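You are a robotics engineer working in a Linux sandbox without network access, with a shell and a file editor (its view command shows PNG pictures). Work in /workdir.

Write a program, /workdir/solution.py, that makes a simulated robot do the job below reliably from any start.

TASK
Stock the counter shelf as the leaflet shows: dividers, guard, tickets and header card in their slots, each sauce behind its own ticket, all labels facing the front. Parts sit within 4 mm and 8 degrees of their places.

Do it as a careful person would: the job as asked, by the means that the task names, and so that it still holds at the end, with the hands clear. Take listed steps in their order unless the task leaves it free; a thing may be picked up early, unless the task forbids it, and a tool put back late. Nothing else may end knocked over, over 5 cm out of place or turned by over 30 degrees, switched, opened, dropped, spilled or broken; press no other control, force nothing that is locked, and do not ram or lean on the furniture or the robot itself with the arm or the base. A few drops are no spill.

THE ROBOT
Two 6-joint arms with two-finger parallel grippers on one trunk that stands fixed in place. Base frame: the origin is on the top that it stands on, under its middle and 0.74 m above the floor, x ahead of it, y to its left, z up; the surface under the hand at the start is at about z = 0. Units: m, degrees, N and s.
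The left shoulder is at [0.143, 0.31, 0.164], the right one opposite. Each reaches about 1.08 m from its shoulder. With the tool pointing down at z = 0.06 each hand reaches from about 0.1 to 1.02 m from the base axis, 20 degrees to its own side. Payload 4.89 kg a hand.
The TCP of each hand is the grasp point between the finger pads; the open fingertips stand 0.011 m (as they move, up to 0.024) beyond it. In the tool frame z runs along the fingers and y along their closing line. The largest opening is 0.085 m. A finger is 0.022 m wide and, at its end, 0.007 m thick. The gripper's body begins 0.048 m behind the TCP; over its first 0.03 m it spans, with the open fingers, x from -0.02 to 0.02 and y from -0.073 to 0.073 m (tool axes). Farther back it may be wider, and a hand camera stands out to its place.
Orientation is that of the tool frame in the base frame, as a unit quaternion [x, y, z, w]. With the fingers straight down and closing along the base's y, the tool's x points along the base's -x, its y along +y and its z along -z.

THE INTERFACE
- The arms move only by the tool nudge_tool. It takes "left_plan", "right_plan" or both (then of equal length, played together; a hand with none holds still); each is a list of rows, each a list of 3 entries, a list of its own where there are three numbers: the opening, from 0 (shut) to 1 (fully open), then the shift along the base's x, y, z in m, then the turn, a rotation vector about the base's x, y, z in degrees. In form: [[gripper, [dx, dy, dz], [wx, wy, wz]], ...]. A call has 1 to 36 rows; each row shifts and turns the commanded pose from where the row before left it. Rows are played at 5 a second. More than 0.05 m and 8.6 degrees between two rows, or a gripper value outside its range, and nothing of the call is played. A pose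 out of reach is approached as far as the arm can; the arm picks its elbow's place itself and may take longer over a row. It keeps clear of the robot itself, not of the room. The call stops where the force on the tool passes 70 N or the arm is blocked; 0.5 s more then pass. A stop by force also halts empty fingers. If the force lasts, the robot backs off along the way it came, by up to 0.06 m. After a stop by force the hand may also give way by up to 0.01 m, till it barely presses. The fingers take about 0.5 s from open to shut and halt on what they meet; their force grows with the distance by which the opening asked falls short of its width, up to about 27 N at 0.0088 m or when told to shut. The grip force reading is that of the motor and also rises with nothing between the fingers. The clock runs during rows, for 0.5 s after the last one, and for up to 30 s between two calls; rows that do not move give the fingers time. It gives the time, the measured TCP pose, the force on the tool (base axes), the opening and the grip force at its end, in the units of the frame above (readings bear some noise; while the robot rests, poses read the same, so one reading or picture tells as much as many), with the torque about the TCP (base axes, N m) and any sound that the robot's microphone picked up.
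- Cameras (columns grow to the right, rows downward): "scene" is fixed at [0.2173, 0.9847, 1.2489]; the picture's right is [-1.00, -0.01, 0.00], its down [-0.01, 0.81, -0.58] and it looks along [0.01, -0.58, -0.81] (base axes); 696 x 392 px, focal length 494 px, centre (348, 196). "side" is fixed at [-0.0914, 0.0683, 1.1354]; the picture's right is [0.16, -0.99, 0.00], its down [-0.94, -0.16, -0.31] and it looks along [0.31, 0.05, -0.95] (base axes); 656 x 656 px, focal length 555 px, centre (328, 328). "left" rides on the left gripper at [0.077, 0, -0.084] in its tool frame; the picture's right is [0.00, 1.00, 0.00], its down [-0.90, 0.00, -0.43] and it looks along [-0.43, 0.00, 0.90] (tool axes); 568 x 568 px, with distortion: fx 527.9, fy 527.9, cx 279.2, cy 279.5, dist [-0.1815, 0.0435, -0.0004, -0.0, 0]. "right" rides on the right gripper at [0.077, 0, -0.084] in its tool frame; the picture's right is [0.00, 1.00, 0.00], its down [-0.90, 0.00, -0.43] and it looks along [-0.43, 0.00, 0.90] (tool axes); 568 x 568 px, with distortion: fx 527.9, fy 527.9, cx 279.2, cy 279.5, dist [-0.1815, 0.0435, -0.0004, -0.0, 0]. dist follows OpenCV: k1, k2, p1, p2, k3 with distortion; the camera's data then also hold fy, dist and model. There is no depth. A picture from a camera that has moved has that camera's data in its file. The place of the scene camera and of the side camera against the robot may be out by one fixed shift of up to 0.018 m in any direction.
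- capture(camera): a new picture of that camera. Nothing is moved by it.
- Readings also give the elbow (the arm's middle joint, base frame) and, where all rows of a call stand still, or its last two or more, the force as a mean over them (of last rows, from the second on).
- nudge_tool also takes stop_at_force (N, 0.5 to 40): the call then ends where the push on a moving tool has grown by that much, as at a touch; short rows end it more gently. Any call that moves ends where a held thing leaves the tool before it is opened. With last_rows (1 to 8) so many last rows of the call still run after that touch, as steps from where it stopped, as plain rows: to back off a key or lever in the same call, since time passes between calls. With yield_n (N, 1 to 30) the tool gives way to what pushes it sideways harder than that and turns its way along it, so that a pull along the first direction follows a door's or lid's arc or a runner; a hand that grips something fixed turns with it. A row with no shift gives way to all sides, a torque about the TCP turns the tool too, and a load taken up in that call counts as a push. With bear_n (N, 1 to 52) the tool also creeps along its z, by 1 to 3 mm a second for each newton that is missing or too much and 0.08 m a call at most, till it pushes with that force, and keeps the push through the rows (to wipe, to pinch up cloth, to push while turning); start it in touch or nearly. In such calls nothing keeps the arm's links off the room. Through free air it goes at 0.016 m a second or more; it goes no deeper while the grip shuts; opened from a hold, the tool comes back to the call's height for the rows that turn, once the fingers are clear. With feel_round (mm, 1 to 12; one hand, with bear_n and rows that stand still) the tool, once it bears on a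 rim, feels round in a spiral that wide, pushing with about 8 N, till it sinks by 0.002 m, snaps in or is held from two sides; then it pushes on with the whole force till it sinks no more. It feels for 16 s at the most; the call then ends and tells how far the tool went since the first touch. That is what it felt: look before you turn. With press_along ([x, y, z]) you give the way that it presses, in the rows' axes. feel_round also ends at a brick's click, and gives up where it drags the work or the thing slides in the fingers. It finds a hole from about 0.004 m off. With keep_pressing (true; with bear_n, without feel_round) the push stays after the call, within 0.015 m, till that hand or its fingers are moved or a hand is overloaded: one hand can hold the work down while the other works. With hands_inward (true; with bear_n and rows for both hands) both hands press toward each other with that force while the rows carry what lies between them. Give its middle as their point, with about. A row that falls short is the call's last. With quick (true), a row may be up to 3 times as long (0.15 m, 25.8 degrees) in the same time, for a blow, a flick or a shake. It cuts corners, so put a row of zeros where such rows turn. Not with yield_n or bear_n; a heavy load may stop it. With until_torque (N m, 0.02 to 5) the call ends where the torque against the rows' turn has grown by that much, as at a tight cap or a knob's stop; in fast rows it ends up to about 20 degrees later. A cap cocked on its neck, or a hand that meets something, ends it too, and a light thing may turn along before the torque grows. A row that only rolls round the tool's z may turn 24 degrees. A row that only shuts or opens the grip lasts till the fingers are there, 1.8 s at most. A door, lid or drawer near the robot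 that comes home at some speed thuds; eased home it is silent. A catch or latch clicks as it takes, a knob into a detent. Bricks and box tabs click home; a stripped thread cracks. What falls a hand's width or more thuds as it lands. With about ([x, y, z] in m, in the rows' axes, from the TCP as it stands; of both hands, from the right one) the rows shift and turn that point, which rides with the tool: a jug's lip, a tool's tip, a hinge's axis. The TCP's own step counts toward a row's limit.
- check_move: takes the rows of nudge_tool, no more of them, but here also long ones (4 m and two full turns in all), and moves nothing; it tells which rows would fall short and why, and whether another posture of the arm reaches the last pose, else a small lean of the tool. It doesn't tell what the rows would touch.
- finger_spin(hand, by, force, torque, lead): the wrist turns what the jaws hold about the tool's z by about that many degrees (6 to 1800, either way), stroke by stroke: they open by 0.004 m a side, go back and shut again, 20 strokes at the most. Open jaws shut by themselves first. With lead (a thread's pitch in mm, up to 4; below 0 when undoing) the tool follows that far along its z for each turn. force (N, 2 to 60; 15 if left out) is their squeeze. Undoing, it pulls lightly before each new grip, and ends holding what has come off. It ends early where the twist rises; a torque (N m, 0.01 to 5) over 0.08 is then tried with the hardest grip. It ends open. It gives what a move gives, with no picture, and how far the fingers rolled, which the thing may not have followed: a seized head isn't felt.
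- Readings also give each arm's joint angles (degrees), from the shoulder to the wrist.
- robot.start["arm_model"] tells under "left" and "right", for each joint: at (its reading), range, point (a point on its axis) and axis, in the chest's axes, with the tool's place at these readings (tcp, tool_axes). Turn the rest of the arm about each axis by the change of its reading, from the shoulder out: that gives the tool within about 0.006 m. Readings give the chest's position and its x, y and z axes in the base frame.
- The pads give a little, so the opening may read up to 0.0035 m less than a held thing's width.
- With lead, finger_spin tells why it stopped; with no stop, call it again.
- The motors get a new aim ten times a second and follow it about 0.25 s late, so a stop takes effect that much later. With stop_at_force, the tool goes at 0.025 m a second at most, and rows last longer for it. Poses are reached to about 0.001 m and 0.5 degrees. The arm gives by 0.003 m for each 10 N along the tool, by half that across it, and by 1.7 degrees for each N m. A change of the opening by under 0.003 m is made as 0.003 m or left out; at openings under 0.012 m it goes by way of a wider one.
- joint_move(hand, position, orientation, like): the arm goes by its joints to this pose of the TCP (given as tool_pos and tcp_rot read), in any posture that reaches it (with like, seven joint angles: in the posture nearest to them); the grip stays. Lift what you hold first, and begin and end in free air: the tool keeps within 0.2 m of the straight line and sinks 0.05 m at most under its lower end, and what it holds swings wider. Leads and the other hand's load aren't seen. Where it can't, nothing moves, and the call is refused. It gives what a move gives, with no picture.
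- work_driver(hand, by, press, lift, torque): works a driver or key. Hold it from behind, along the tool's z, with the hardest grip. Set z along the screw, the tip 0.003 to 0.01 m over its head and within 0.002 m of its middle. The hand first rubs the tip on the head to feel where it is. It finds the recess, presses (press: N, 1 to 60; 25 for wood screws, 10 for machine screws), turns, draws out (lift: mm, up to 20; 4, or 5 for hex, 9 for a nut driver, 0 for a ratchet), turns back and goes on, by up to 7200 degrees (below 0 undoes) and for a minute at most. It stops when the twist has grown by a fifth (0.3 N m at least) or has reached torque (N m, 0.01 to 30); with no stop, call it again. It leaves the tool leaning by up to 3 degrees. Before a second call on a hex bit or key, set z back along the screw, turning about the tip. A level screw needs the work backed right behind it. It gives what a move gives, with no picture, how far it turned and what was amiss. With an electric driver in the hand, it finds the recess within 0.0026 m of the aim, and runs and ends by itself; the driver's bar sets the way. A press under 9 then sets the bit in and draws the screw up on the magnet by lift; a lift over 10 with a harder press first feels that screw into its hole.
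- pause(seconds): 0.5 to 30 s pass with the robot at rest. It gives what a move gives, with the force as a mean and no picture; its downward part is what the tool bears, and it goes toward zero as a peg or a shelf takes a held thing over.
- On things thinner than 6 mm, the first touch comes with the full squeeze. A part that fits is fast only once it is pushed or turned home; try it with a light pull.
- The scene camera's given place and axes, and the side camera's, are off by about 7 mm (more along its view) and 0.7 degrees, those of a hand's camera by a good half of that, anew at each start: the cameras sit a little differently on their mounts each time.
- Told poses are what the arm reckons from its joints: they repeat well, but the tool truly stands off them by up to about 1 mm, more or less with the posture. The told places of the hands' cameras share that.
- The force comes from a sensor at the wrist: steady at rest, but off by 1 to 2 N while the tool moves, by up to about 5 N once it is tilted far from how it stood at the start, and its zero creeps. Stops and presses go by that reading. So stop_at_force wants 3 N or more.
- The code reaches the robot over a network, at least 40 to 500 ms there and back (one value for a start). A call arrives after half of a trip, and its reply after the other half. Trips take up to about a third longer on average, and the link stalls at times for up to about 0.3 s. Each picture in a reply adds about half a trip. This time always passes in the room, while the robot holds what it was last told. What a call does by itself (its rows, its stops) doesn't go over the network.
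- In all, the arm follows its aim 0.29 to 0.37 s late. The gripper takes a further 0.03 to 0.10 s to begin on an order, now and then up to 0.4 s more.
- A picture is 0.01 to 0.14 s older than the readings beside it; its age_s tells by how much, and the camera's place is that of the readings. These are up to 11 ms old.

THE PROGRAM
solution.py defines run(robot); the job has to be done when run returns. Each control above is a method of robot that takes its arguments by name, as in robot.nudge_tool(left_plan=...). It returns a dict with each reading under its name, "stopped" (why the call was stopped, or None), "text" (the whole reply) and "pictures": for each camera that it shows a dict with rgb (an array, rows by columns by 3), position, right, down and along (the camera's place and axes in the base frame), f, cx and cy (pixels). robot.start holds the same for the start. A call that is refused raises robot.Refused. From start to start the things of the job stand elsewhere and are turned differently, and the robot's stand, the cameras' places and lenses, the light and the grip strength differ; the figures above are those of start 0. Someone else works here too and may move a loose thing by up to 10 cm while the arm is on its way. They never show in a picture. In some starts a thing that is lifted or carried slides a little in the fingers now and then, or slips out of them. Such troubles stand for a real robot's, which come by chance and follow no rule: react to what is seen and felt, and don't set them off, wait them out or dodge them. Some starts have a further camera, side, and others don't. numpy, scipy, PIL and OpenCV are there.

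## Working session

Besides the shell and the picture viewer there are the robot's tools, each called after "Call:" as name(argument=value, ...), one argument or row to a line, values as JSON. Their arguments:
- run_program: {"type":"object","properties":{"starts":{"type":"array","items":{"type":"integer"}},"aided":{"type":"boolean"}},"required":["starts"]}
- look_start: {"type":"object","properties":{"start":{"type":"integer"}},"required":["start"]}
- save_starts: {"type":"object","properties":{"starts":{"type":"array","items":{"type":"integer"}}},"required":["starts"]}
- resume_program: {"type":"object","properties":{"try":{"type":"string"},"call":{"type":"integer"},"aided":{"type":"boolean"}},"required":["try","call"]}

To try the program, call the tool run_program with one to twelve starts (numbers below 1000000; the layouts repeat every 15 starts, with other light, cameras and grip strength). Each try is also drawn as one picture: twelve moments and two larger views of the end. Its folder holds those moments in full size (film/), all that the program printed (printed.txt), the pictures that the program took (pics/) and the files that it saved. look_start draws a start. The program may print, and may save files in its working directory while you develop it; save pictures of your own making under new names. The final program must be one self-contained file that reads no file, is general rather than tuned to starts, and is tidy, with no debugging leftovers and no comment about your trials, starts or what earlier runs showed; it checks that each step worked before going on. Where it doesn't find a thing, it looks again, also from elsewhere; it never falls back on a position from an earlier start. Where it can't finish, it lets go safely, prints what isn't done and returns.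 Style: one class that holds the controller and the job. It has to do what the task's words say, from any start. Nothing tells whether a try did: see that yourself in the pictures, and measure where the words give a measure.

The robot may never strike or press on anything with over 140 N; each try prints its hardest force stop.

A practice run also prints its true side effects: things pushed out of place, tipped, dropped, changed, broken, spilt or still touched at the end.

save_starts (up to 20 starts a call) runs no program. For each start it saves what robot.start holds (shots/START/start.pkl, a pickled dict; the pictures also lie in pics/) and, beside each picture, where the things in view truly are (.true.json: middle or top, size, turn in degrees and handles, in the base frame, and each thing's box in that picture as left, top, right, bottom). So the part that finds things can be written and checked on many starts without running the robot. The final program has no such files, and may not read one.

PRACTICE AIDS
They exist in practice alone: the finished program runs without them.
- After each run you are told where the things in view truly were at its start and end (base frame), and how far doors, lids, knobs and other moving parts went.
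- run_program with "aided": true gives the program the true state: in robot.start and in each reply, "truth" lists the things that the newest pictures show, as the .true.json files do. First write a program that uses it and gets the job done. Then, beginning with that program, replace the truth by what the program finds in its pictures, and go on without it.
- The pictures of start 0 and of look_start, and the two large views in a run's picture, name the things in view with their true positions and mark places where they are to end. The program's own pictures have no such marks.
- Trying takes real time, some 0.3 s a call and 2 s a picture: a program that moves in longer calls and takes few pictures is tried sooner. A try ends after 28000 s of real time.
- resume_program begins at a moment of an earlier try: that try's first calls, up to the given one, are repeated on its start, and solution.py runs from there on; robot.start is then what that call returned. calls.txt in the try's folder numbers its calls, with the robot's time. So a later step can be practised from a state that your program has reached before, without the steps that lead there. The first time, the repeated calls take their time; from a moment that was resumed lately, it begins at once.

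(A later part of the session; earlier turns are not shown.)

```bash
cd /workdir; cat src/00_head.py src/10_geometry.py src/20_robot.py src/30_things.py
```

```text
"""Stock the counter shelf: dividers, guard, header card, price tickets and eight sauces."""
from functools import lru_cache
from itertools import chain, islice, permutations, product
from types import SimpleNamespace

import cv2
import numpy as np
from scipy.spatial.transform import Rotation
# ---------------------------------------------------------------- geometry (mm, degrees)

UP = np.array([0.0, 0.0, 1.0])


def unit(v):
    return v / np.maximum(np.sqrt(dot(v, v)), 1e-9)[..., None]


def dot(a, b):
    return np.einsum('...i,...i->...', a, b)


def wrap(angle):
    return (angle + 180.0) % 360.0 - 180.0


def shift(x=0.0, y=0.0, z=0.0):
    pose = np.eye(4)
    pose[:3, 3] = x, y, z
    return pose


def turn(x=0.0, y=0.0, z=0.0):
    pose = np.eye(4)
    pose[:3, :3] = Rotation.from_rotvec([x, y, z], degrees=True).as_matrix()
    return pose


def stand(x, y, yaw, z=0.0):
    return shift(x, y, z) @ turn(z=yaw)


def twist(v):
    return shift(*v[:3]) @ turn(*v[3:])


def untwist(pose):
    return np.r_[pose[:3, 3], Rotation.from_matrix(pose[:3, :3]).as_rotvec(degrees=True)]


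def invert(pose):
    return np.linalg.inv(pose)


def apply(pose, points):
    return np.asarray(points, float) @ pose[:3, :3].T + pose[:3, 3]


def yaw_of(pose):
    return np.degrees(np.arctan2(pose[1, 0] - pose[0, 1], pose[0, 0] + pose[1, 1]))


def upright(pose):
    return pose[2, 2] > 0.9


def step_between(a, b):
    """Shift and rotation vector, both in base axes, that lead from pose a to pose b."""
    return b[:3, 3] - a[:3, 3], Rotation.from_matrix(b[:3, :3] @ a[:3, :3].T).as_rotvec(degrees=True)


def line(a, b, step=5.0, angle=3.0):
    """Poses along the straight way from a (left out) to b."""
    move, spin = step_between(a, b)
    count = int(max(np.linalg.norm(move) / step, np.linalg.norm(spin) / angle)) + 1
    share = np.arange(1, count + 1)[:, None] / count
    poses = np.tile(np.eye(4), (count, 1, 1))
    poses[:, :3, :3] = Rotation.from_rotvec(share * spin, degrees=True).as_matrix() @ a[:3, :3]
    poses[:, :3, 3] = a[:3, 3] + share * move
    return poses


def box(x0, x1, y0, y1, z0, z1):
    return np.sort(np.array([[x0, y0, z0], [x1, y1, z1]], float), axis=0)


def box_distance(points, boxes):
    """Signed distance of points (..., 3) from the nearest of some boxes (n, 2, 3)."""
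    flat = np.ascontiguousarray(np.reshape(points, (-1, 3)).T)[:, None]
    low, high = np.ascontiguousarray(boxes.transpose(1, 2, 0))[..., None]
    over = np.maximum(low - flat, flat - high)
    return (np.sqrt((np.maximum(over, 0) ** 2).sum(0)) + np.minimum(over.max(0), 0)).min(0).reshape(points.shape[:-1])


def segment_distance(points, a, b):
    way = b - a
    off = points - a
    off = off - np.clip(dot(off, way) / np.maximum(dot(way, way), 1e-9), 0, 1)[..., None] * way
    return np.sqrt(dot(off, off))


DOWN = turn(y=180)
# ---------------------------------------------------------------- the robot's build

HANDS = ('left', 'right')
OTHER = {'left': 'right', 'right': 'left'}
SIDE = {'left': -1.0, 'right': 1.0}
SHOULDER = {'left': np.array([60.0, 420.0, 164.0]), 'right': np.array([60.0, -420.0, 164.0])}
FOOT, UPPER_ARM, FOREARM, OFFSET, WRIST, TOOL = 101.0, 425.0, 392.0, 134.0, 100.0, 242.0
JOINT_LOW = np.array([-166.0, -90.0, 14.0, -55.0, 20.0, -171.0])
JOINT_HIGH = np.array([166.0, 105.0, 157.5, 250.0, 160.0, 171.0])
HIGH = np.array([-12.0, 72.0])
PARKED = np.array([100.0, -15.0, 40.0, 25.0, 90.0, 0.0])
FULL_OPENING = 85.2
CAMERA_SLANT = 25.4
CAMERA = shift(77, 0, -84) @ turn(y=-CAMERA_SLANT)
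MAST = [((0, 0, 40), (0, 0, 41), 52), ((-13, 0, 102), (-250, 0, 1020), 32), ((-112, -10, 850), (-100, 20, 1140), 55)]


def joints_for(hand, poses):
    """Joint angles (..., 6) for tool poses; not a number where the arm does not reach."""
    side, along = SIDE[hand], poses[..., :3, 2]
    wrist = poses[..., :3, 3] - TOOL * along - SHOULDER[hand]
    with np.errstate(invalid='ignore', divide='ignore'):
        skew = np.arcsin(OFFSET / np.hypot(wrist[..., 0], wrist[..., 1]))
        heading = np.arctan2(wrist[..., 1], wrist[..., 0]) - side * skew
        out = np.stack([np.cos(heading), np.sin(heading), 0 * heading], -1)
        across = side * np.cross(UP, out)
        link = unit(side * np.cross(along, across))
        end = wrist - WRIST * link
        reach, rise = dot(end, out), end[..., 2]
        elbow = np.arccos((reach ** 2 + rise ** 2 - UPPER_ARM ** 2 - FOREARM ** 2) / (2 * UPPER_ARM * FOREARM))
        lean = np.arctan2(reach, rise) - np.arctan2(FOREARM * np.sin(elbow), UPPER_ARM + FOREARM * np.cos(elbow))
        pitch = lean + elbow + np.arctan2(link[..., 2], dot(link, out))
        sway = np.arccos(np.clip(dot(along, across), -1, 1))
        roll = side * np.arctan2(dot(poses[..., :3, 1], link), -dot(poses[..., :3, 0], link))
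    angles = np.degrees(np.stack([side * heading, lean, elbow, pitch, sway, roll], -1))
    angles[..., 0] = wrap(angles[..., 0])
    return angles


def skeleton(hand, joints):
    """Elbow, wrist, the arm's sideways direction and the tool pose for joint angles (..., 6)."""
    side = SIDE[hand]
    heading, lean, elbow, pitch, sway, roll = np.moveaxis(np.radians(joints), -1, 0)[..., None]
    out = np.concatenate([np.cos(heading), side * np.sin(heading), 0 * heading], -1)
    across = side * np.cross(UP, out)
    upper, fore, link = (np.sin(a) * out + np.cos(a) * UP
                         for a in (lean, lean + elbow, lean + elbow - pitch + np.pi / 2))
    along = np.cos(sway) * across + np.sin(sway) * side * np.cross(across, link)
    ahead = -np.cos(roll) * link - side * np.sin(roll) * np.cross(along, link)
    middle = SHOULDER[hand] + UPPER_ARM * upper
    wrist = middle + FOREARM * fore
    poses = np.zeros(out.shape[:-1] + (4, 4))
    poses[..., :3, :] = np.stack([ahead, np.cross(along, ahead), along,
                                  wrist + OFFSET * across + WRIST * link + TOOL * along], -1)
    poses[..., 3, 3] = 1
    return middle, wrist, across, poses


def arm_capsules(hand, joints):
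    """Ends and radius of foot, shoulder, upper arm, forearm, wrist links and gripper body."""
    middle, wrist, across, poses = skeleton(hand, joints)
    shoulder = SHOULDER[hand] + 0 * middle
    tip, along = poses[..., :3, 3], poses[..., :3, 2]
    return [(shoulder - 130 * UP, shoulder - 129 * UP, FOOT),
            (shoulder, shoulder + 31 * across, 81),
            (shoulder + 136 * across, shoulder + 137 * across, 87),
            (shoulder + 138 * across, middle + 130 * across, 62),
            (middle, wrist, 68),
            (wrist, wrist + OFFSET * across, 56),
            (wrist + OFFSET * across, tip - TOOL * along, 49),
            (tip - TOOL * along, tip - 136 * along, 39)]


def tip_depth(opening):
    """How far the fingertips stand beyond the tool's point."""
    return np.sqrt(57.5 ** 2 - (opening / 2 - 5.7) ** 2) - 33.0


@lru_cache(maxsize=None)
def hand_spheres(opening):
    """Spheres (x, y, z, radius) in the tool frame that stand for fingers, palm and camera."""
    half, tip, share = opening / 2, tip_depth(opening), opening / FULL_OPENING
    knuckle = np.array([half + 25, tip - 51])
    crank = np.array([57 + 5 * share, -65 - 23 * share])
    finger = [(half + 3.5, tip - 3.5, 3.5, 8)] + [(half + 6.5, tip - back, 6.5, 5.5) for back in (12, 22, 33)]
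    finger += [(half + 8, tip - 45, 7, 12), (half + 17, tip - 47, 6, 7)]
    finger += [(*(knuckle + t * (crank - knuckle)), 6.5, 8) for t in (0, 0.33, 0.67, 1)]
    spheres = [(sx * x, sy * y, z, r) for y, z, r, x in finger for sx in (-1, 1) for sy in (-1, 1)]
    spheres += [(0, y, -72, 22) for y in (-12, 12)] + [(0, y, -88, 22) for y in (-24, 24)]
    spheres += [(x, y, -112, 14) for x, y in ((24, 0), (17, 19), (17, -19), (-17, 19), (-17, -19))]
    spheres += [(-44, y, z, 13) for y in (-7, 7) for z in (-94, -113)]
    spheres += [(80, 0, -100, 19), (54, 0, -114, 9)]
    return np.array(spheres, float)


def arm_spheres(hand, joints):
    """Spheres (..., 33, 4) along an arm: 4 for its base, 17 for the long links, then the wrist."""
    spheres = [np.concatenate([a + share * (b - a), np.full(a.shape[:-1] + (1,), radius)], -1)
               for (a, b, radius), count in zip(arm_capsules(hand, joints), (1, 2, 1, 9, 8, 4, 3, 5))
               for share in np.linspace(0, 1, count)]
    return np.stack(spheres, -2)


def carry(poses, spheres):
    """Spheres of the tool frame, for each of some tool poses, in the base frame."""
    centres = spheres[:, :3] @ np.swapaxes(poses[..., :3, :3], -1, -2) + poses[..., None, :3, 3]
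    return np.concatenate([centres, np.broadcast_to(spheres[:, 3:], centres.shape[:-1] + (1,))], -1)


def raised(joints, share):
    """The posture that lies this share of the way up to the high one, with the tool turned the same."""
    lean, elbow = share * (HIGH - joints[1:3])
    return joints + [0, lean, elbow, lean + elbow, 0, 0]


def joint_line(a, b, step=2.5):
    return np.linspace(a, b, int(np.abs(b - a).max() / step) + 2)[1:]


def gaze(target, yaw, slant, distance):
    """The tool pose whose camera looks at a point along a yaw, so far off the vertical."""
    eye = shift(*target) @ turn(z=yaw) @ turn(y=-slant) @ DOWN @ shift(z=-distance)
    return eye @ invert(CAMERA)


def paced(hand, joints):
    """Tool poses, one a row, along a way of postures; the pace eases at each of its bends."""
    joints = joints[np.r_[True, np.abs(np.diff(joints, axis=0)).max(1) > 1e-6]]
    steps, poses = np.diff(joints, axis=0), skeleton(hand, joints)[3]
    spins = np.einsum('nij,nij->n', poses[1:, :3, :3], poses[:-1, :3, :3])
    effort = np.max([np.linalg.norm(np.diff(poses[:, :3, 3], axis=0), axis=1) / 38, np.abs(steps).max(1, initial=0) / 6,
                     np.degrees(np.arccos(np.clip((spins - 1) / 2, -1, 1))) / 7], 0)
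    spent = np.r_[0, np.cumsum(effort)]
    bends = np.flatnonzero(dot(unit(steps[1:]), unit(steps[:-1])) < 0.9) + 1
    marks = spent[np.r_[0, bends, -1]]
    times = []
    for begin, end in zip(marks, marks[1:]):
        count = int(end - begin) + 4
        pace = np.minimum(np.minimum(np.arange(count), np.arange(count)[::-1]) * 0.4 + 0.2, 1)
        times.extend(begin + (end - begin) * np.cumsum(pace) / pace.sum())
    return skeleton(hand, np.transpose([np.interp(times, spent, column) for column in joints.T]))[3]
# ---------------------------------------------------------------- the things of the job
# Every thing has its origin in the middle of its foot. Plates, jars and the leaflet show their
# front toward their own -y; the shelf's x runs from its front to its back.

LANES = (114.0, 38.0, -38.0, -114.0)
SHELF_INSIDE = 152.0
SHELF = np.array(
    [box(-71.2, 66.3, -152, 152, 0, 50), box(-77.6, -71.2, -152, 152, 0, 60), box(66.3, 78.2, -156, 156, 0, 150.3),
     box(-107.2, -77.6, -156, 156, 0, 8), box(-101.3, -97.3, -156, 156, 8, 28),
     box(66.3, 70.4, -105.6, 105.6, 150.3, 166), box(74.3, 78.2, -105.6, 105.6, 150.3, 166)]
    + [box(x, x + 7.5, max(y - 36, -152) if y > -100 else -152, y + 36 if y < 100 else 152, 50, 60)
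       for x in (-66.6, 58.7) for y in LANES]
    + [box(-107.2, -101.3, max(y - 8.6, -156), min(y + 8.6, 156), 8, 28) for y in (-152, -76, 0, 76, 152)]
    + [part for s in (-1, 1) for part in (box(-77.6, 66.3, s * 152, s * 156, 0, 100.3),
                                          box(70.4, 74.3, s * 101.4, s * 105.6, 150.3, 166),
                                          box(-11, 11, s * 156, s * 178, 0, 3))])
HOLDERS = ([('divider', 45, y, 0, 40) for y in (99, 147, 195)] + [('guard', 0, 0, 0, 100), ('header', 0, 45, 0, 68)]
           + [('ticket', x, y, -90, 21) for y in (105, 183) for x in (-135, -73.5)])
RACK = np.array(
    [box(-153, 153, -22, 217, 0, 8)]
    + [box(x + s * 1.5, x + s * 5.5, y - half, y + half, 8, 18) if yaw else
       box(x - half, x + half, y + s * 2, y + s * 6, 8, 18) for _, x, y, yaw, half in HOLDERS for s in (-1, 1)])
TRAY = np.array([box(-125, 125, -125, 125, 0, 4)]
                + [part for s in (-1, 1) for part in (box(-125, 125, s * 122, s * 125, 4, 30),
                                                      box(s * 122, s * 125, -122, 122, 4, 30))])
LEAFLET = np.array([box(-210, 210, 0, 3, 3, 300)])
LEAFLET_LEAN = turn(x=-30)
LEAFLET_DRAWINGS = [[(81, 99), (187, 99), (187, 35), (81, 35), (81, 99)],
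                    [(-61, 34), (41, 19), (60, 38), (61, 92)], [(-41, 107), (-24, 127), (42, 116)],
                    [(-194, 176), (-92, 160), (-73, 184), (-74, 233), (-175, 247)]]
LEAFLET_LANES = [[(x, 0, z) for z in (62, 82)] for x in (95, 121.3, 147.7, 174)]
# Round the shelf, the arms keep out of the room behind the counter and off the tops beside it.
BEYOND = np.array([box(405, 2000, -2000, 2000, 0, 2000), box(-2000, 2000, 600, 2000, 0, 290),
                   box(-2000, 2000, -600, -2000, 0, 290)])
FIXTURES = {'shelf': SHELF, 'rack': RACK, 'tray': TRAY, 'leaflet': LEAFLET}
# What each is sought by: its parts, the turns to try, and the share of its edges that must match.
SOUGHT = {'shelf': ([('shelf', np.eye(4))], np.arange(-20, 21, 2), 0.6),
          'rack': ([('rack', np.eye(4))] + [(kind, stand(x, y, yaw, 8)) for kind, x, y, yaw, _ in HOLDERS],
                   np.arange(-44, 45, 2), 0.38),
          'tray': ([('tray', np.eye(4))], np.arange(-44, 45, 2), 0.33),
          'leaflet': ([('leaflet', LEAFLET_LEAN)], np.arange(-120, -59, 2), 0.52)}

# Length, thickness, height and radius of the upper corners.
PLATES = {'divider': (131, 3, 48, 7), 'guard': (302, 3, 27, 7), 'header': (200, 3, 75, 0.1), 'ticket': (56, 1.6, 40, 0.1)}
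# Outline as (height, radius) from the foot up, and the heights of the rings that show as edges.
SQUAT = ([(0, 22), (4, 25.9), (54, 25.9), (61, 22.7), (63.8, 22.7), (63.9, 25.1), (79, 25.1), (80, 24.3)], (7.7, 49.5, 64, 79.5))
JARS = {'peanut': SQUAT, 'sesame': SQUAT,
        'hot pot': ([(0, 22), (4, 25.6), (69, 25.6), (76, 22), (79.6, 22), (79.7, 24.6), (95, 24.6), (96, 23.8)],
                    (7.9, 65.4, 79.8, 95.3)),
        'oyster': ([(0, 21.6), (23, 21.6), (25, 20.3), (50, 27), (100, 27), (107, 24.7), (117.3, 20.5), (118, 19.5)],
                   (11.5, 19.6, 50, 100.3, 117.3))}
SAUCES = tuple(JARS)
# Labels as patches, one over the other: from and to which angle off the front, foot, top, colour.
LABELS = {'peanut': [(0, 360, 7, 48, (110, 58, 25)), (119, 241, 10, 45, (225, 210, 170)), (123, 176, 12, 43, (195, 182, 148)),
                     (189, 230, 27, 40, (135, 128, 105)), (-25, 25, 41, 46, (150, 100, 70)), (-38, 38, 28, 40, (170, 130, 98)),
                     (-44, 44, 22, 25, (140, 88, 58)), (-60, 60, 7, 17, (150, 110, 58))],
          'sesame': [(0, 360, 7, 48, (65, 125, 95)), (119, 241, 10, 45, (215, 195, 155)), (123, 176, 21, 43, (185, 168, 135)),
                     (189, 230, 27, 40, (135, 125, 105)), (-24, 24, 42, 46, (130, 165, 130)), (-40, 40, 28, 40, (160, 180, 145)),
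                     (-46, 46, 21, 25, (110, 150, 120)), (-14, 14, 9, 16, (185, 185, 140)),
                     (52, 67, 7, 48, (100, 125, 90)), (-67, -52, 7, 48, (100, 125, 90))],
< truncated lines 303-311 >
..., -21.5, 21.5, 23, 24.5, 26), (29, 31, 33, 35, 37)),
                  ((-21, -19, -17), (18, 19, 20)), ((-21, -19, -17), (8, 9, 10))]
# The colours of the last three on each sauce's ticket, as logarithms against the ground.
TICKET_COLOURS = {'peanut': [(-0.45, -0.77, -0.08), (-0.05, -0.04, 0.73), (-0.42, -0.72, -0.04)],
                  'sesame': [(-0.94, -0.47, 0.39), (-0.83, -0.45, 0.36), (-0.84, -0.3, 0.52)],
                  'hot pot': [(-0.35, -0.92, -0.15), (-0.27, -0.77, -0.06), (0.04, 0.06, 0.9)],
                  'oyster': [(-1.1, -0.82, 0.48), (-0.06, -0.05, 0.76), (-0.94, -0.93, 0.02)]}

# How far below its top the fingertips reach on a plate, or the pads bear on a jar.
GRIP_DEPTH = {'divider': 26, 'guard': 13.5, 'header': 40, 'ticket': 12, 'peanut': 8, 'sesame': 8, 'hot pot': 8, 'oyster': 20}
GRIP_OFFSETS = {'divider': (0, -15, 15, -30, 30), 'guard': (0, -20, 20, -38, 38), 'header': (0, -25, 25, -50, 50),
                'ticket': (0, -8, 8, -16, 16)}
# How far above its place a thing is clear of every rim round it.
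RIM = {'divider': 10, 'guard': 50, 'header': 16, 'ticket': 20, **dict.fromkeys(SAUCES, 48)}
# How far a thing is first lifted, how far above its rim it is looked at, and how far it may slide down in the fingers.
LIFT, HOVER, SLIDE = 20, 25, 11
# How far apart the hands wait when one is to take a thing over from the other.
APART = 140
# The tilts in which a dropped thing may come to rest, each with the heights of what may bear it:
# the counter, the rack, its ribs, the shelf's floor and its combs.
PLATE_RESTS = {0: (0, 8, 18, 50, 60), 28: (8, 18), 55: (8, 18), 75: (0, 8, 18), 90: (0, 8, 18, 50)}
JAR_RESTS = {0: (2, 50), 22: (4,), 45: (4,), 70: (2,), 90: (2, 50)}
# How deep a plate sits in its slot.
SLOT = {'divider': 10, 'guard': 10, 'header': 16, 'ticket': 16}
# The steps of the leaflet. The guard waits for the header, which stands close by it in the rack.
STEPS = [('divider', 'header'), ('guard',), tuple(sauce + ' ticket' for sauce in SAUCES), SAUCES[::-1]]


def places_for(lanes):
    """The places in the shelf's frame, by the name of what belongs there, for sauces in these lanes."""
    places = {'divider': [stand(0, y, 0, 50) for y in (76, 0, -76)],
              'header': [stand(72.35, 0, -90, 150.3)], 'guard': [stand(-68.7, 0, -90, 50)]}
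    for sauce, y in zip(lanes, LANES):
        places[sauce + ' ticket'] = [stand(-102.7, y, -90, 8)]
        places[sauce] = [stand(x, y, -90, 50) for x in (29, -29)]
    return places


def crease_samples(boxes):
    """Points and directions along those edges of a set of boxes that are real creases."""
    points, ways = [], []
    for (low, high), axis, a, b in product(boxes, range(3), (0, 1), (0, 1)):
        count = int(np.clip((high - low)[axis] / 6, 2, 30))
        share = np.roll(np.c_[(np.arange(count) + 0.5) / count, np.full(count, a), np.full(count, b)], axis, 1)
        points.append(low + share * (high - low))
        ways.append(np.tile(np.eye(3)[axis], (count, 1)))
    points, ways = np.concatenate(points), np.concatenate(ways)
    filled = 0
    for a, b in product((-0.3, 0.3), repeat=2):
        probe = points + a * np.roll(ways, 1, 1) + b * np.roll(ways, 2, 1)
        filled = filled + ((box_distance(probe, boxes) < 0) | (probe[:, 2] < 0))
    crease = filled % 2 == 1
    points, first = np.unique(points[crease].round(2), axis=0, return_index=True)
    return points, ways[crease][first]


def stroke_samples(strokes):
    """Points and directions along lines drawn on the plane y = 0."""
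    points, ways = [], []
    for stroke in strokes:
        corners = np.insert(np.array(stroke, float), 1, 0, 1)
        for a, b in zip(corners, corners[1:]):
            inner = np.linspace(a, b, int(np.linalg.norm(b - a) / 4) + 3)[1:-1]
            points.append(inner)
            ways.append(np.tile(unit(b - a), (len(inner), 1)))
    return np.concatenate(points), np.concatenate(ways)


@lru_cache(maxsize=None)
def fixture_samples(kind):
    if kind == 'leaflet':
        return stroke_samples(LEAFLET_DRAWINGS + [[(-210, 3), (210, 3), (210, 300), (-210, 300), (-210, 3)]])
    return crease_samples(FIXTURES[kind])


@lru_cache(maxsize=None)
def plate_rim(kind):
    """Points round a plate's middle plane, and the outward directions there."""
    length, _, height, radius = PLATES[kind]
    corners = [(length / 2 - radius, height - radius, radius), (radius - length / 2, height - radius, radius),
               (0.1 - length / 2, 0.1, 0.1), (length / 2 - 0.1, 0.1, 0.1)]
    rim = []
    for quarter, (x, z, r) in enumerate(corners):
        for angle in np.radians(90 * quarter + np.linspace(0, 90, 7)):
            out = np.array([np.cos(angle), 0, np.sin(angle)])
            rim.append(np.r_[np.array([x, 0, z]) + r * out, out, r > 1])
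        x, z, r = corners[(quarter + 1) % 4]
        start, end = rim[-1][:3], np.array([x, 0, z]) + r * out
        count = int(np.clip(np.linalg.norm(end - start) / 2.5, 10, 24))
        rim += [np.r_[point, out, 1] for point in np.linspace(start, end, count + 2)[1:-1]]
    rim = np.array(rim)
    return rim[:, :3], rim[:, 3:6], rim[:, 6] > 0


def plate_samples(kind, eye):
    half = PLATES[kind][1] / 2
    rim, out, smooth = plate_rim(kind)
    along = np.cross([0, 1, 0], out)
    facing = dot(eye - rim, out) > 0
    points, ways = [], []
    for side in (-half, half):
        shown = smooth & (facing | (eye[1] * np.sign(side) > half))
        points.append(rim[shown] + [0, side, 0])
        ways.append(along[shown])
    for end in rim[facing != np.roll(facing, 1)]:
        points.append(end + np.outer([-0.4, -0.2, 0, 0.2, 0.4], [0, half, 0]))
        ways.append(np.tile([0.0, 1.0, 0.0], (5, 1)))
    return np.concatenate(points), np.concatenate(ways)


def jar_samples(kind, eye):
    outline, rings = JARS[kind]
    heights, radii = np.transpose(outline)
    angle = np.radians(np.arange(0, 360, 7.5))
    out = np.c_[np.cos(angle), np.sin(angle), 0 * angle]
    points, ways = [], []
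    for height in rings:
        ring = np.interp(height, heights, radii) * out + height * UP
        facing = dot(unit(eye - ring), out) > 0.1
        top = height == rings[-1] and eye[2] > height
        points.append(ring[facing | top])
        ways.append(np.cross(UP, out)[facing | top])
    for (z0, r0), (z1, r1) in zip(outline, outline[1:]):
        slope = (r1 - r0) / (z1 - z0)
        for z in np.arange(z0 + 2, z1 - 1, 3.0):
            radius = r0 + slope * (z - z0)
            cosine = (radius + slope * (eye[2] - z)) / max(np.hypot(*eye[:2]), 1e-6)
            if abs(cosine) < 0.9:
                angle = np.arctan2(eye[1], eye[0]) + np.array([-1, 1]) * np.arccos(cosine)
                side = np.c_[np.cos(angle), np.sin(angle), 0 * angle]
                points.append(radius * side + z * UP)
                ways.append(unit(slope * side + UP))
    return np.concatenate(points), np.concatenate(ways)


def edge_samples(kind, eye):
    """Points and directions of a thing's edges, as far as they face an eye given in its own frame."""
    if kind in PLATES:
        return plate_samples(kind, eye)
    if kind in JARS:
        return jar_samples(kind, eye)
    points, ways = fixture_samples(kind)
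    shown = ~hides(kind, points, eye)
    return points[shown], ways[shown]


def size_of(kind):
    """Length, thickness and height of a plate or jar."""
    if kind in PLATES:
        return np.array(PLATES[kind][:3], float)
    height, radius = np.max(JARS[kind][0], axis=0)
    return np.array([2 * radius, 2 * radius, height])


def boxes_of(kind):
    if kind in FIXTURES:
        return FIXTURES[kind]
    length, thickness, height = size_of(kind)
    return box(-length / 2, length / 2, -thickness / 2, thickness / 2, 0, height)[None]


@lru_cache(maxsize=None)
def bounds_of(kind):
    """Middle and radius of a ball round a thing."""
    low, high = boxes_of(kind).min((0, 1)), boxes_of(kind).max((0, 1))
    return (low + high) / 2, np.linalg.norm(high - low) / 2


def hides(kind, points, eye, grow=-0.2):
    """Which of the points the thing hides from the eye; all in the thing's frame."""
    way = eye - points
    way = np.where(np.abs(way) < 1e-9, 1e-9, way)
    boxes = boxes_of(kind)
    enter, leave = 0.0, 1.0
    for k in range(3):
        a, b = ((boxes[:, end, k, None] + more - points[:, k]) / way[:, k] for end, more in ((0, -grow), (1, grow)))
        enter, leave = np.maximum(enter, np.minimum(a, b)), np.minimum(leave, np.maximum(a, b))
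    if kind in JARS:
        flat, level = points[:, :2], way[:, :2]
        nearest = flat + np.clip(-dot(flat, level) / dot(level, level), enter[0], leave[0])[:, None] * level
        return (leave > enter)[0] & (dot(nearest, nearest) < (boxes[0, 1, 0] + grow) ** 2)
    return (leave > enter).any(0)


def distance_to(thing, points):
    """Signed distance of points in the base frame from a thing."""
    local = apply(invert(thing.pose), points)
    if thing.kind in JARS:
        local = np.stack([np.hypot(local[..., 0], local[..., 1]), 0 * local[..., 0], local[..., 2]], -1)
    return box_distance(local, boxes_of(thing.kind))


@lru_cache(maxsize=None)
def thing_spheres(kind):
    """Spheres that fill a jar, or that line a plate's rim."""
    length, thickness, height = size_of(kind)
    if kind in JARS:
        foot = [(21 * np.cos(a), 21 * np.sin(a), 4, 4) for a in np.arange(10) * np.pi / 5]
        return np.array(foot + [(0, 0, z, length / 2) for z in np.linspace(length / 2, height - length / 2, 4)])
    rim = [(x, 0, z) for x in np.linspace(-length / 2, length / 2, int(length / 14) + 1) for z in (0, height)]
    rim += [(x, 0, z) for x in (-length / 2, length / 2) for z in np.linspace(0, height, 5)[1:-1]]
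    return np.c_[rim, np.full(len(rim), thickness / 2)]


def grasps_of(kind):
    """Tool poses in a thing's frame that hold it well, and how much each is to be avoided."""
    if kind == 'rack':
        grasps = [stand(x, y, yaw, 10.5) @ shift(x=share * (half - 14)) @ turn(z=flip) @ DOWN @ shift(z=-tip_depth(12))
                  for _, x, y, yaw, half in HOLDERS[:5] for share in (-1, -0.5, 0, 0.5, 1) for flip in (0, 180)]
        return np.array(grasps), np.linalg.norm(np.array(grasps)[:, :3, 3] - bounds_of(kind)[0], axis=1) / 30
    length, width, height = size_of(kind)
    grasps, costs = [], []
    if kind in PLATES:
        for offset, tilt, flip in product(GRIP_OFFSETS[kind], range(-45, 46, 9), (0, 180)):
            tip = height - GRIP_DEPTH[kind] + 11 * abs(np.sin(np.radians(tilt)))
            grasps.append(shift(offset, 0, tip) @ turn(y=tilt) @ turn(z=flip) @ DOWN @ shift(z=-tip_depth(width)))
            costs.append(abs(tilt) / 5 + 25 * abs(offset) / length)
    else:
        for yaw, tilt in product(range(0, 360, 10), (-30, -20, -10, 0, 10, 20, 30, 45)):
            middle = shift(z=height - GRIP_DEPTH[kind])
            grasps.append(middle @ turn(z=yaw) @ turn(y=tilt) @ DOWN @ shift(z=11 - tip_depth(width)))
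            costs.append(abs(tilt) / 5)
    hands = carry(np.array(grasps), hand_spheres(opening_for(kind)))
    clear = (distance_to(new_thing(kind, np.eye(4)), hands[..., :3]) > hands[..., 3] + 2).all(1)
    return np.array(grasps)[clear], np.array(costs)[clear]


def pinches_of(kind):
    """Tool poses in a fallen thing's frame that take it from the side and leave its top free for the other hand."""
    length, thickness, height = size_of(kind)
    if kind in JARS:
        spots = [stand(0, 0, yaw, height - GRIP_DEPTH[kind] - 36) @ turn(x=90 + tilt) @ turn(z=roll) @ shift(z=4)
                 for yaw, tilt, roll in product(range(0, 360, 15), (-24, -12, 0, 12, 24), (90, -90))]
    else:
        middles = [(0, z, 90) for z in (13, 20, 27)] if kind == 'ticket' else [
            (x, height / 2, 0) for x in np.linspace(14 - length / 2, length / 2 - 14, 11)]
        spots = [stand(x, 0, yaw, z) @ turn(x=90) @ turn(z=roll + flip) @ shift(z=thickness / 2 - 3)
                 for (x, z, roll), yaw, flip in product(middles, (0, 180), (0, 180))]
    return np.array(spots) @ shift(z=-tip_depth(width_in(kind, spots[0])))


def is_pinch(grasp):
    return abs(grasp[2, 2]) < 0.55


def width_in(kind, grasp):
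    """How wide a plate or jar is between the fingers."""
    return size_of(kind)[np.abs(grasp[:3, 1]).argmax()]


def hands_apart(kind, pinch, grasps):
    """The gap between a hand that pinches a thing and one that takes it over with each of some grasps."""
    giver = carry(pinch, hand_spheres(opening_for(kind, pinch)))
    taker = carry(grasps, hand_spheres(opening_for(kind)))[:, :, None]
    return (np.linalg.norm(taker[..., :3] - giver[:, :3], axis=-1) - taker[..., 3] - giver[:, 3]).min((1, 2))


def squared(grasp):
    """A grasp as it is once the pads have closed: the thing upright between them and in their middle."""
    across = unit(grasp[:3, 1] * [abs(grasp[0, 1]) > 0.05, 1, 0])
    along = unit(grasp[:3, 2] - dot(grasp[:3, 2], across) * across)
    square = np.eye(4)
    square[:3] = np.c_[np.cross(across, along), across, along, grasp[:3, 3] - dot(grasp[:3, 3], across) * across]
    return square


def opening_for(kind, grasp=DOWN):
    """The opening with which the fingers go round a thing."""
    if kind in PLATES:
        return round(width_in(kind, grasp)) + 8 if is_pinch(grasp) else 14
    return 25 if kind == 'rack' else round(size_of(kind)[1]) + 12


def resting(kind, tilt, level):
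    """The pose of a thing that is tipped over by an angle and bears on a level, with its middle over the origin."""
    _, thickness, height = size_of(kind)
    rise = (height * np.cos(np.radians(tilt)) + thickness * np.sin(np.radians(abs(tilt)))) / 2
    return shift(z=level + rise) @ turn(x=tilt) @ shift(z=-height / 2)


def new_thing(kind, pose):
    """A thing, with where it was taken from and where it was last before a mishap."""
    return SimpleNamespace(kind=kind, pose=pose, name=kind, source=None, last=None, done=False)


def hover_over(kind, goal):
    """Where a thing is held, above its place, while it is looked at."""
    return shift(z=RIM[kind] + HOVER) @ goal @ shift(x=-7 * (kind == 'divider'))


def sinks_into(thing, others):
    """Whether a thing would lie partly within the counter or one of some others."""
    spheres = carry(thing.pose, thing_spheres(thing.kind))
    gaps = [spheres[:, 2]] + [distance_to(other, spheres[:, :3]) for other in others if other is not thing]
    return np.maximum(spheres[:, 3] - np.min(gaps, 0), 0).mean() > (3 if thing.kind in JARS else 1)


def stands_at(thing, pose):
    return np.linalg.norm((thing.pose - pose)[:3, 3]) < 22


def stands_on(fixture, thing):
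    """Whether a plate or jar is within the outline of a fixture."""
    foot, corners = apply(invert(fixture.pose), thing.pose[:3, 3])[:2], boxes_of(fixture.kind)[..., :2]
    return thing.kind not in FIXTURES and (foot > corners.min((0, 1))).all() and (foot < corners.max((0, 1))).all()
```

```bash
cd /workdir; cat src/60_class.py src/62_plan.py src/63_move.py
```

```text
# ---------------------------------------------------------------- the controller and the job

# Room in mm: what a thing in its slot seems to lack, what a hand needs at a grasp, and what it wants on the way.
SEATED, TIGHT, ROOMY = -3.0, 1.5, 22.0


def require(holds, trouble):
    if not holds:
        raise RuntimeError(trouble)


class Stocker:
    def __init__(self, robot):
        self.robot = robot
        self.reply = robot.start
        self.aim = {hand: self.tool(hand) for hand in HANDS}
        self.grip = dict.fromkeys(HANDS, FULL_OPENING)
        self.mount = {hand: np.zeros(6) for hand in HANDS}
        self.load = dict.fromkeys(HANDS)
        self.last_way = dict.fromkeys(HANDS)
        self.things = []
        self.fixture = {}
        self.rack_home = None
        self.failures = []
        self.stalls = 0
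        self.places = places_for(SAUCES)

    @property
    def shelf(self):
        return self.fixture.get('shelf')

    # ---- readings

    def tool(self, hand):
        pose = shift(*1000 * np.array(self.reply[hand + '_tool_pos']))
        pose[:3, :3] = Rotation.from_quat(self.reply[hand + '_tcp_rot']).as_matrix()
        return pose

    def joints(self, hand):
        return np.delete(self.reply[hand + '_joint angles'], 2)

    def opening(self, hand):
        return 1000 * self.reply[hand + '_opening']

    def force(self, hand):
        return np.array(self.reply[hand + '_contact_force'])
    # ---- planning

    def room(self, hand, joints, opening, load=None, skip=(), idle=None, high=False):
        """The least room, in mm, that an arm has in each of some postures (n, 6). load is a thing
        and its grasp, skip are things to ignore, idle is the other arm's posture; with high, it
        counts as little room to be lower than the tallest loose thing, and the load hangs lower."""
        spare = np.minimum(joints - JOINT_LOW, JOINT_HIGH - joints).min(1)
        valid = spare > -4
        room = np.where(valid, np.maximum(TIGHT + 4 * spare, 0.5), -100)
        if not valid.any():
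            return room
        joints, other = joints[valid], OTHER[hand]
        idle = self.joints(other) if idle is None else idle
        tool, held = hand_spheres(round(opening)), np.zeros((0, 4))
        if load:
            held, skip = carry(invert(load[1]), thing_spheres(load[0].kind)), (*skip, load[0])
        elbow, _, across, poses = skeleton(hand, joints)
        spheres = np.concatenate([arm_spheres(hand, joints), carry(poses, np.r_[tool, held])], 1)
        spheres[:, 33 + len(tool):, 2] -= SLIDE * high
        centres, radii = spheres[..., :3], spheres[..., 3]
        gaps = np.minimum(centres[..., 2] - radii, 160)
        if high:
            gaps = np.minimum(gaps, np.maximum(gaps - 115, 3 + gaps / 40))
        if self.shelf:
            gaps = np.minimum(gaps, box_distance(apply(invert(self.shelf.pose), centres), BEYOND) - radii)
        gaps = np.minimum(gaps, 40)
        gaps[:, :13] = 40
        for thing in self.things:
            if not any(thing is skipped for skipped in skip):
                middle, extent = bounds_of(thing.kind)
                off = centres - apply(thing.pose, middle)
                near = dot(off, off) < (extent + radii + gaps) ** 2
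                near[:, :3] = False
                gaps[near] = np.minimum(gaps[near], distance_to(thing, centres[near]) - radii[near])
        gaps[:, 3] *= 8
        gaps[:, 4:33] -= 3
        hanging = skeleton(other, idle)[3]
        fixed = arm_capsules(other, idle) + [(hanging[:3, 3], apply(hanging, [20, 0, -90]), 75)]
        fixed = MAST + fixed[:3] + [(a, b, radius + 12) for a, b, radius in fixed[3:]]
        own = [(a[:, None], b[:, None], radius) for a, b, radius in arm_capsules(hand, joints)]
        for first, (a, b, radius) in [(4, c) for c in fixed] + [(21, c) for c in own[:4]] + [(30, own[4])]:
            apart = segment_distance(centres[:, first:], np.array(a, float), np.array(b, float)) - radius
            apart[:, 33 + len(tool) - first:] += 18 if radius == FOOT else -6
            gaps[:, first:] = np.minimum(gaps[:, first:], 2 * (apart - radii[:, first:]) - 4)
        # An upper arm that leans forward needs more room from the mast than its shape tells.
        flank = 0.15 * SHOULDER[hand] + 0.85 * elbow + 140 * across
        mast = segment_distance(flank, *np.array(MAST[1][:2], float)) - 130 + np.maximum(30 - joints[:, 1], 0)
        room[valid] = np.min([room[valid], gaps.min(1), np.maximum(2 * mast, 0.5)], 0)
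        return room

    def way_up(self, hand, pose, **setting):
        """Postures straight up from a pose, as far as it takes to have room."""
        joints = joints_for(hand, np.array([shift(z=z) @ pose for z in range(0, 260, 12)]))
        room = self.room(hand, joints, high=True, **setting)
        bare = self.room(hand, joints, **{**setting, 'load': None, 'skip': setting['load'][:1]}) if setting['load'] else room
        blocked = (bare < min(bare[0], TIGHT) - 1) | (room < min(room[0], SEATED))
        count = np.argmax(np.r_[False, blocked[1:], True])
        return joints[:np.argmax(np.minimum(room[:count], ROOMY) - 0.02 * np.arange(count)) + 1]

    def detours(self, hand, a, b, **setting):
        """Lists of corner postures from one posture to another: ever higher ones, one with the arm upright, then some aside."""
        for share in (0, 0.12, 0.25, 0.5, 1):
            yield a, raised(a, share), raised(b, share), b
        for share in (0.5, 1):
            top = raised(raised(a, share), share)
            yield a, top, np.r_[b[0], top[1:]], raised(b, share), b
        for share in (0.5, 1):
            yield a, raised(a, share), np.r_[a[0], PARKED[1:]], np.r_[b[0], PARKED[1:]], raised(b, share), b
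        random = np.random.default_rng(0)
        aside = random.normal(size=(150, 6)) * [35, 15, 25, 20, 15, 30]
        aside[:, 3] += aside[:, 1] + aside[:, 2]
        aside[:, 3:5] *= [[1, 0]] if setting['load'] else 1
        corners = a + random.uniform(size=(150, 1)) * (b - a) + aside
        corners = corners[self.room(hand, corners, high=True, **setting) > ROOMY]
        for corner in sorted(corners, key=lambda c: np.abs(c - a)[:3].max() + np.abs(c - b)[:3].max())[:24]:
            yield a, corner, b

    def crossings(self, hand, a, b, **setting):
        """Ways of postures from one to another: the detours that have room, then the least cramped."""
        ends = self.room(hand, np.array([a, b]), high=True, **setting)
        if ends[1] < 0 or ends[0] < (0 if setting['load'] else SEATED):
            return
        cramped = []
        for corners in self.detours(hand, a, b, **setting):
            joints = np.concatenate([joint_line(*pair) for pair in zip(corners, corners[1:])])
            room = self.room(hand, joints, high=True, **setting)
            gone = np.cumsum(np.abs(np.diff(np.r_[[a], joints], axis=0))[:, :3].max(1))
            lack = (np.minimum(np.minimum(ends[0] + gone, ends[1] + gone[-1] - gone) - 1, ROOMY - 4) - room).max()
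            if room.min() > min(ends[0] - 1, TIGHT):
                if lack < 2:
                    yield joints
                elif lack < 14:
                    cramped.append((lack + len(joints) / 20, joints))
        yield from (joints for _, joints in sorted(cramped, key=lambda way: way[0]))

    def routes(self, hand, start, goal, **setting):
        """Ways of postures from one pose to another: straight up, across with room, straight down."""
        up, down = self.way_up(hand, start, **setting), self.way_up(hand, goal, **setting)[::-1]
        return (np.concatenate([up, across, down[1:]]) for across in self.crossings(hand, up[-1], down[0], **setting))

    def parking(self, hand):
        """The upright posture that is turned as far out of the way as the things round the foot allow."""
        swing = joint_line(np.r_[self.joints(hand)[0], PARKED[1:]], PARKED)
        housing = arm_spheres(hand, swing)[:, 3]
        gaps = np.min([distance_to(thing, housing[:, :3]) - housing[:, 3] for thing in self.things], 0)
        free = np.argmax(np.r_[gaps < min(gaps[0], 1), True])
        return swing[max(free - 1 - 4 * (free < len(swing)), 0)]

    def grasp_room(self, hand, thing, pose, grasps):
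        """The room that a hand has with each grasp of a thing at a pose, and just above it."""
        setting = dict(opening=opening_for(thing.kind, *grasps[:1]), skip=(thing,), idle=self.parking(OTHER[hand]))
        joints = joints_for(hand, pose @ grasps)
        room = np.fmin(self.room(hand, joints, **setting), (JOINT_HIGH[5] - np.abs(joints[:, 5])) / 2)
        fits = room > TIGHT
        above = self.room(hand, joints_for(hand, shift(z=50) @ pose @ grasps[fits]), **setting)
        room[fits] = np.minimum(room[fits], above)
        return room

    def carry_way(self, hand, thing, grasp, goal):
        """A way of postures with a thing to above a pose; None unless the robot accepts it and one to the thing."""
        setting = dict(opening=opening_for(thing.kind, grasp), idle=self.parking(OTHER[hand]))
        start, load = thing.pose @ grasp, (thing, grasp)
        onward = next(self.routes(hand, shift(z=LIFT) @ start, hover_over(thing.kind, goal) @ grasp, load=load, **setting), None)
        if onward is None:
            return None
        room = self.room(hand, onward, load=load, **setting)
        toward = next(self.routes(hand, self.aim[hand], start, load=None, skip=(thing,), **setting), None)
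        if toward is None or room.min() < min(room[0], SEATED):
            return None
        self.park(OTHER[hand])
        ways = [toward, np.r_[onward, [joints_for(hand, goal @ grasp)]]]
        return onward if self.accepts(hand, ways, setting['opening']) else None

    def plan_carry(self, thing, goal):
        """The best hand and grasp to take a thing to a pose, or None. Grasps like those that failed are shunned."""
        grasps, costs = grasps_of(thing.kind)
        costs = np.tile(costs, (2, 1))

        def likeness(grasp):
            unlike = ((grasps - grasp)[:, :3] * [1, 1, 1, 0.02]) ** 2
            return np.exp(-4 * unlike.sum((1, 2))) + 0.5 * np.exp(-20 * unlike[..., 2].sum(1))

        for cost, hand in zip(costs, HANDS):
            room = self.grasp_room(hand, thing, goal, grasps)
            fits = room > TIGHT
            room[fits] = np.minimum(room[fits], self.grasp_room(hand, thing, thing.pose, grasps[fits]))
            cost += np.where(room > TIGHT, 30 / np.maximum(room, TIGHT), np.inf)
            cost += np.linalg.norm((thing.pose[:3, 3] - SHOULDER[hand])[:2]) / 200
            cost += sum(1.5 + 2 * likeness(failed.grasp) for failed in self.failures
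                        if failed.thing.name == thing.name and failed.hand == hand)
        for _ in range(min(np.isfinite(costs).sum(), 20)):
            side, best = np.unravel_index(costs.argmin(), costs.shape)
            way = self.carry_way(HANDS[side], thing, grasps[best], goal)
            if way is not None:
                return SimpleNamespace(thing=thing, hand=HANDS[side], grasp=grasps[best], goal=goal, way=way, pinch=None)
            costs[side] += 2 * likeness(grasps[best])
            costs[side, best] = np.inf
        return None

    def perch(self, hand, plate, pinch):
        """The nearest pose in which a fallen plate lies on the ribs of a holder, so that the fingers reach well round it."""
        lying, others = resting(plate.kind, -90 * np.sign(pinch[1, 2]), 18), [t for t in self.things if t is not plate]
        poses = [self.fixture['rack'].pose @ stand(x, y, yaw + more) @ lying
                 for _, x, y, yaw, _ in HOLDERS for more in range(0, 360, 90)]
        for pose in sorted(poses, key=lambda pose: np.linalg.norm(step_between(plate.pose, pose))):
            rim = carry(shift(z=3) @ pose, thing_spheres(plate.kind))[:, :3]
            if (min(distance_to(other, rim).min() for other in others) > 2 and not any(stands_at(t, pose) for t in others)
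                    and self.grasp_room(hand, plate, pose, pinch[None] @ shift(z=9))[0] > TIGHT):
                return pose
        raise RuntimeError(f'nowhere to lay the {plate.name}')

    def meetings(self, giver, thing, pinch, grasp):
        """Poses in free air, the lowest first, in which a thing may pass from a pinch to the other hand's grasp."""
        taker, down = OTHER[giver], unit(pinch[:3, 2] + grasp[:3, 2])
        lean = turn(*unit(np.cross(UP, down)) * np.degrees(np.arccos(-down[2]))) @ shift(*-pinch[:3, 3])
        places = product((200, 280, 360), (560, 440, 320), (0, -150, 150), range(0, 360, 30))
        poses = np.array([stand(x, y, yaw, z) @ lean for z, x, y, yaw in places])
        near = {giver: joints_for(giver, poses @ pinch), taker: joints_for(taker, poses @ grasp)}
        back = {giver: joints_for(giver, poses @ pinch @ shift(z=-APART)), taker: joints_for(taker, poses @ shift(z=APART) @ grasp)}
        room = [self.room(hand, near[hand], FULL_OPENING, (thing, hold), idle=self.parking(OTHER[hand]), high=True)
                for hand, hold in ((giver, pinch), (taker, grasp))]
        for k in np.flatnonzero(np.min(room, 0) > ROOMY):
            if all(self.room(hand, back[hand][[k]], FULL_OPENING, idle=near[OTHER[hand]][k])[0] > ROOMY for hand in HANDS):
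                yield poses[k]

    def plan_hand_over(self, thing, goal):
        """A plan by which one hand pinches a fallen thing up and the other takes it on to a pose, or None."""
        pinches, (grasps, costs), options = pinches_of(thing.kind), grasps_of(thing.kind), []
        for giver, hand in permutations(HANDS):
            room = self.grasp_room(hand, thing, goal, grasps)
            usable, base = grasps[room > TIGHT], (costs + 30 / np.maximum(room, TIGHT))[room > TIGHT]
            for pinch, room in zip(pinches, self.grasp_room(giver, thing, thing.pose, pinches)):
                if room > TIGHT and len(usable):
                    apart = hands_apart(thing.kind, pinch @ shift(z=9), usable)
                    cost = np.where(apart > 6, base + 60 / np.maximum(apart, 6), np.inf) + 15 / room
                    cost += 20 * (thing.pose @ pinch)[2, 2] + np.linalg.norm(pinch[:3, 3] - bounds_of(thing.kind)[0]) / 20
                    cost += sum(2 + 3 * np.allclose(failed.pinch, pinch) for failed in self.failures
                                if failed.thing is thing and failed.hand == hand and failed.pinch is not None)
                    options += [(cost.min(), hand, pinch, usable[cost.argmin()])] * bool(np.isfinite(cost.min()))
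        fallen = thing.pose
        for _, hand, pinch, grasp in sorted(options, key=lambda option: option[0])[:10]:
            for meeting in islice(self.meetings(OTHER[hand], thing, pinch, grasp), 0, 12, 4):
                thing.pose = meeting
                way = self.carry_way(hand, thing, grasp, goal)
                thing.pose = fallen
                if way is not None and self.carry_way(OTHER[hand], thing, pinch, meeting) is not None:
                    return SimpleNamespace(thing=thing, hand=hand, grasp=grasp, goal=goal, way=way, pinch=pinch, meeting=meeting)
        return None
    # ---- moving

    def rows(self, hand, poses, opening):
        steps = [step_between(a, b) for a, b in zip([self.aim[hand], *poses], poses)]
        return [[opening / FULL_OPENING, (move / 1000).round(7).tolist(), spin.round(5).tolist()] for move, spin in steps]

    def accepts(self, hand, ways, opening):
        """Whether the robot finds nothing against some ways of postures, one after the other."""
        poses = []
        for way in (paced(hand, way) for way in ways):
            count = min(len(way), 36 // len(ways))
            poses.extend(way[len(way) * np.arange(1, count + 1) // count - 1])
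        try:
            return 'short' not in self.robot.check_move(**{hand + '_plan': self.rows(hand, poses, opening)})['text']
        except self.robot.Refused:
            return False

    def play(self, hand, poses, rest=2, **options):
        """Lead a hand through poses, one a row. Tells whether it came through without a stop."""
        rows = self.rows(hand, [*poses] + [poses[-1]] * rest, self.grip[hand])
        self.aim[hand] = poses[-1]
        for first in range(0, len(rows), 36):
            self.reply = self.robot.nudge_tool(**{hand + '_plan': rows[first:first + 36]}, **options)
            stopped = self.reply['stopped'] or 'out of reach' in self.reply['text']
            if stopped:
                self.aim[hand] = self.tool(hand)
            if self.load[hand]:
                thing, grasp = self.load[hand]
                thing.pose = self.tool(hand) @ invert(grasp)
                if 'left the tool' in self.reply['text'] or not self.holds(hand, thing):
                    self.load[hand], thing.pose = None, stand(*thing.pose[:2, 3], yaw_of(thing.pose))
                    raise RuntimeError(f'the {thing.name} has slipped out of the fingers')
            if stopped:
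                return False
        return True

    def follow(self, hand, ways):
        """Go along the first of some ways of postures that the robot accepts. Tells whether the hand arrived."""
        joints = next((way for way in islice(ways, 5) if self.accepts(hand, [way], self.grip[hand])), None)
        if joints is None:
            return False
        self.last_way[hand], poses = joints, paced(hand, joints)
        for rest in (poses, poses[-1:], poses[-1:]):
            if not self.play(hand, rest):
                return False
            move, spin = np.linalg.norm(step_between(self.tool(hand), poses[-1]), axis=1)
            if move < 1.8 and spin < 1:
                return True
        # The hand rests off its aim, as it may after a stop at speed: reckon anew from where it is.
        self.aim[hand] = self.tool(hand)
        return move < 6 and spin < 3

    def posture(self, hand):
        joints = joints_for(hand, self.aim[hand])
        return joints if np.isfinite(joints).all() else self.joints(hand)

    def setting(self, hand):
        return dict(opening=max(self.grip[hand], self.opening(hand)), load=self.load[hand])

    def travel(self, hand, pose):
        return self.follow(hand, self.routes(hand, self.aim[hand], pose, **self.setting(hand)))

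    def creep(self, hand, pose, force=5, step=5.0):
        """Go straight to a pose, but stop at a touch. Tells whether the way was free."""
        return self.play(hand, line(self.aim[hand], pose, step, 2), stop_at_force=force)

    def approach(self, hand, pose):
        """Come down to a pose in short steps, each making up for the play in the joints that the last one showed."""
        move, spin = np.zeros(3), np.zeros(3)
        for height in (9, 6, 4, 2, 0):
            wanted = shift(z=height) @ pose
            aim = turn(*spin) @ wanted
            aim[:3, 3] = wanted[:3, 3] + move
            if not self.creep(hand, aim, 4):
                return False
            short = step_between(self.tool(hand), wanted)
            move, spin = move + short[0] * [1, 1, 0], spin + short[1]
        return True

    def rise(self, hand):
        """Go straight up until the hand is clear of everything."""
        way = self.way_up(hand, self.aim[hand], **self.setting(hand))
        if len(way) > 1:
            self.creep(hand, skeleton(hand, way[-1])[3], 12)

    def set_grip(self, hand, opening):
        if self.grip[hand] != opening:
            self.grip[hand] = opening
            self.play(hand, [self.aim[hand]], rest=4)

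    def park(self, hand):
        """Bring an arm out of the way; where no way leads there, it first goes back the way it came."""
        goal, back, setting = self.parking(hand), self.last_way[hand], self.setting(hand)
        for _ in range(2):
            up = self.way_up(hand, self.aim[hand], **setting)
            if np.abs(up[0] - goal).max() < 3 or self.follow(
                    hand, (np.r_[up, across] for across in self.crossings(hand, up[-1], goal, **setting))):
                return
            if back is not None and np.abs(back[-1] - up[0]).max() < 12 and self.room(hand, back, **setting).min() > SEATED:
                self.follow(hand, [np.r_[up[:1], back[::-1]]])
        raise RuntimeError(f'the {hand} arm cannot get out of the way')
```

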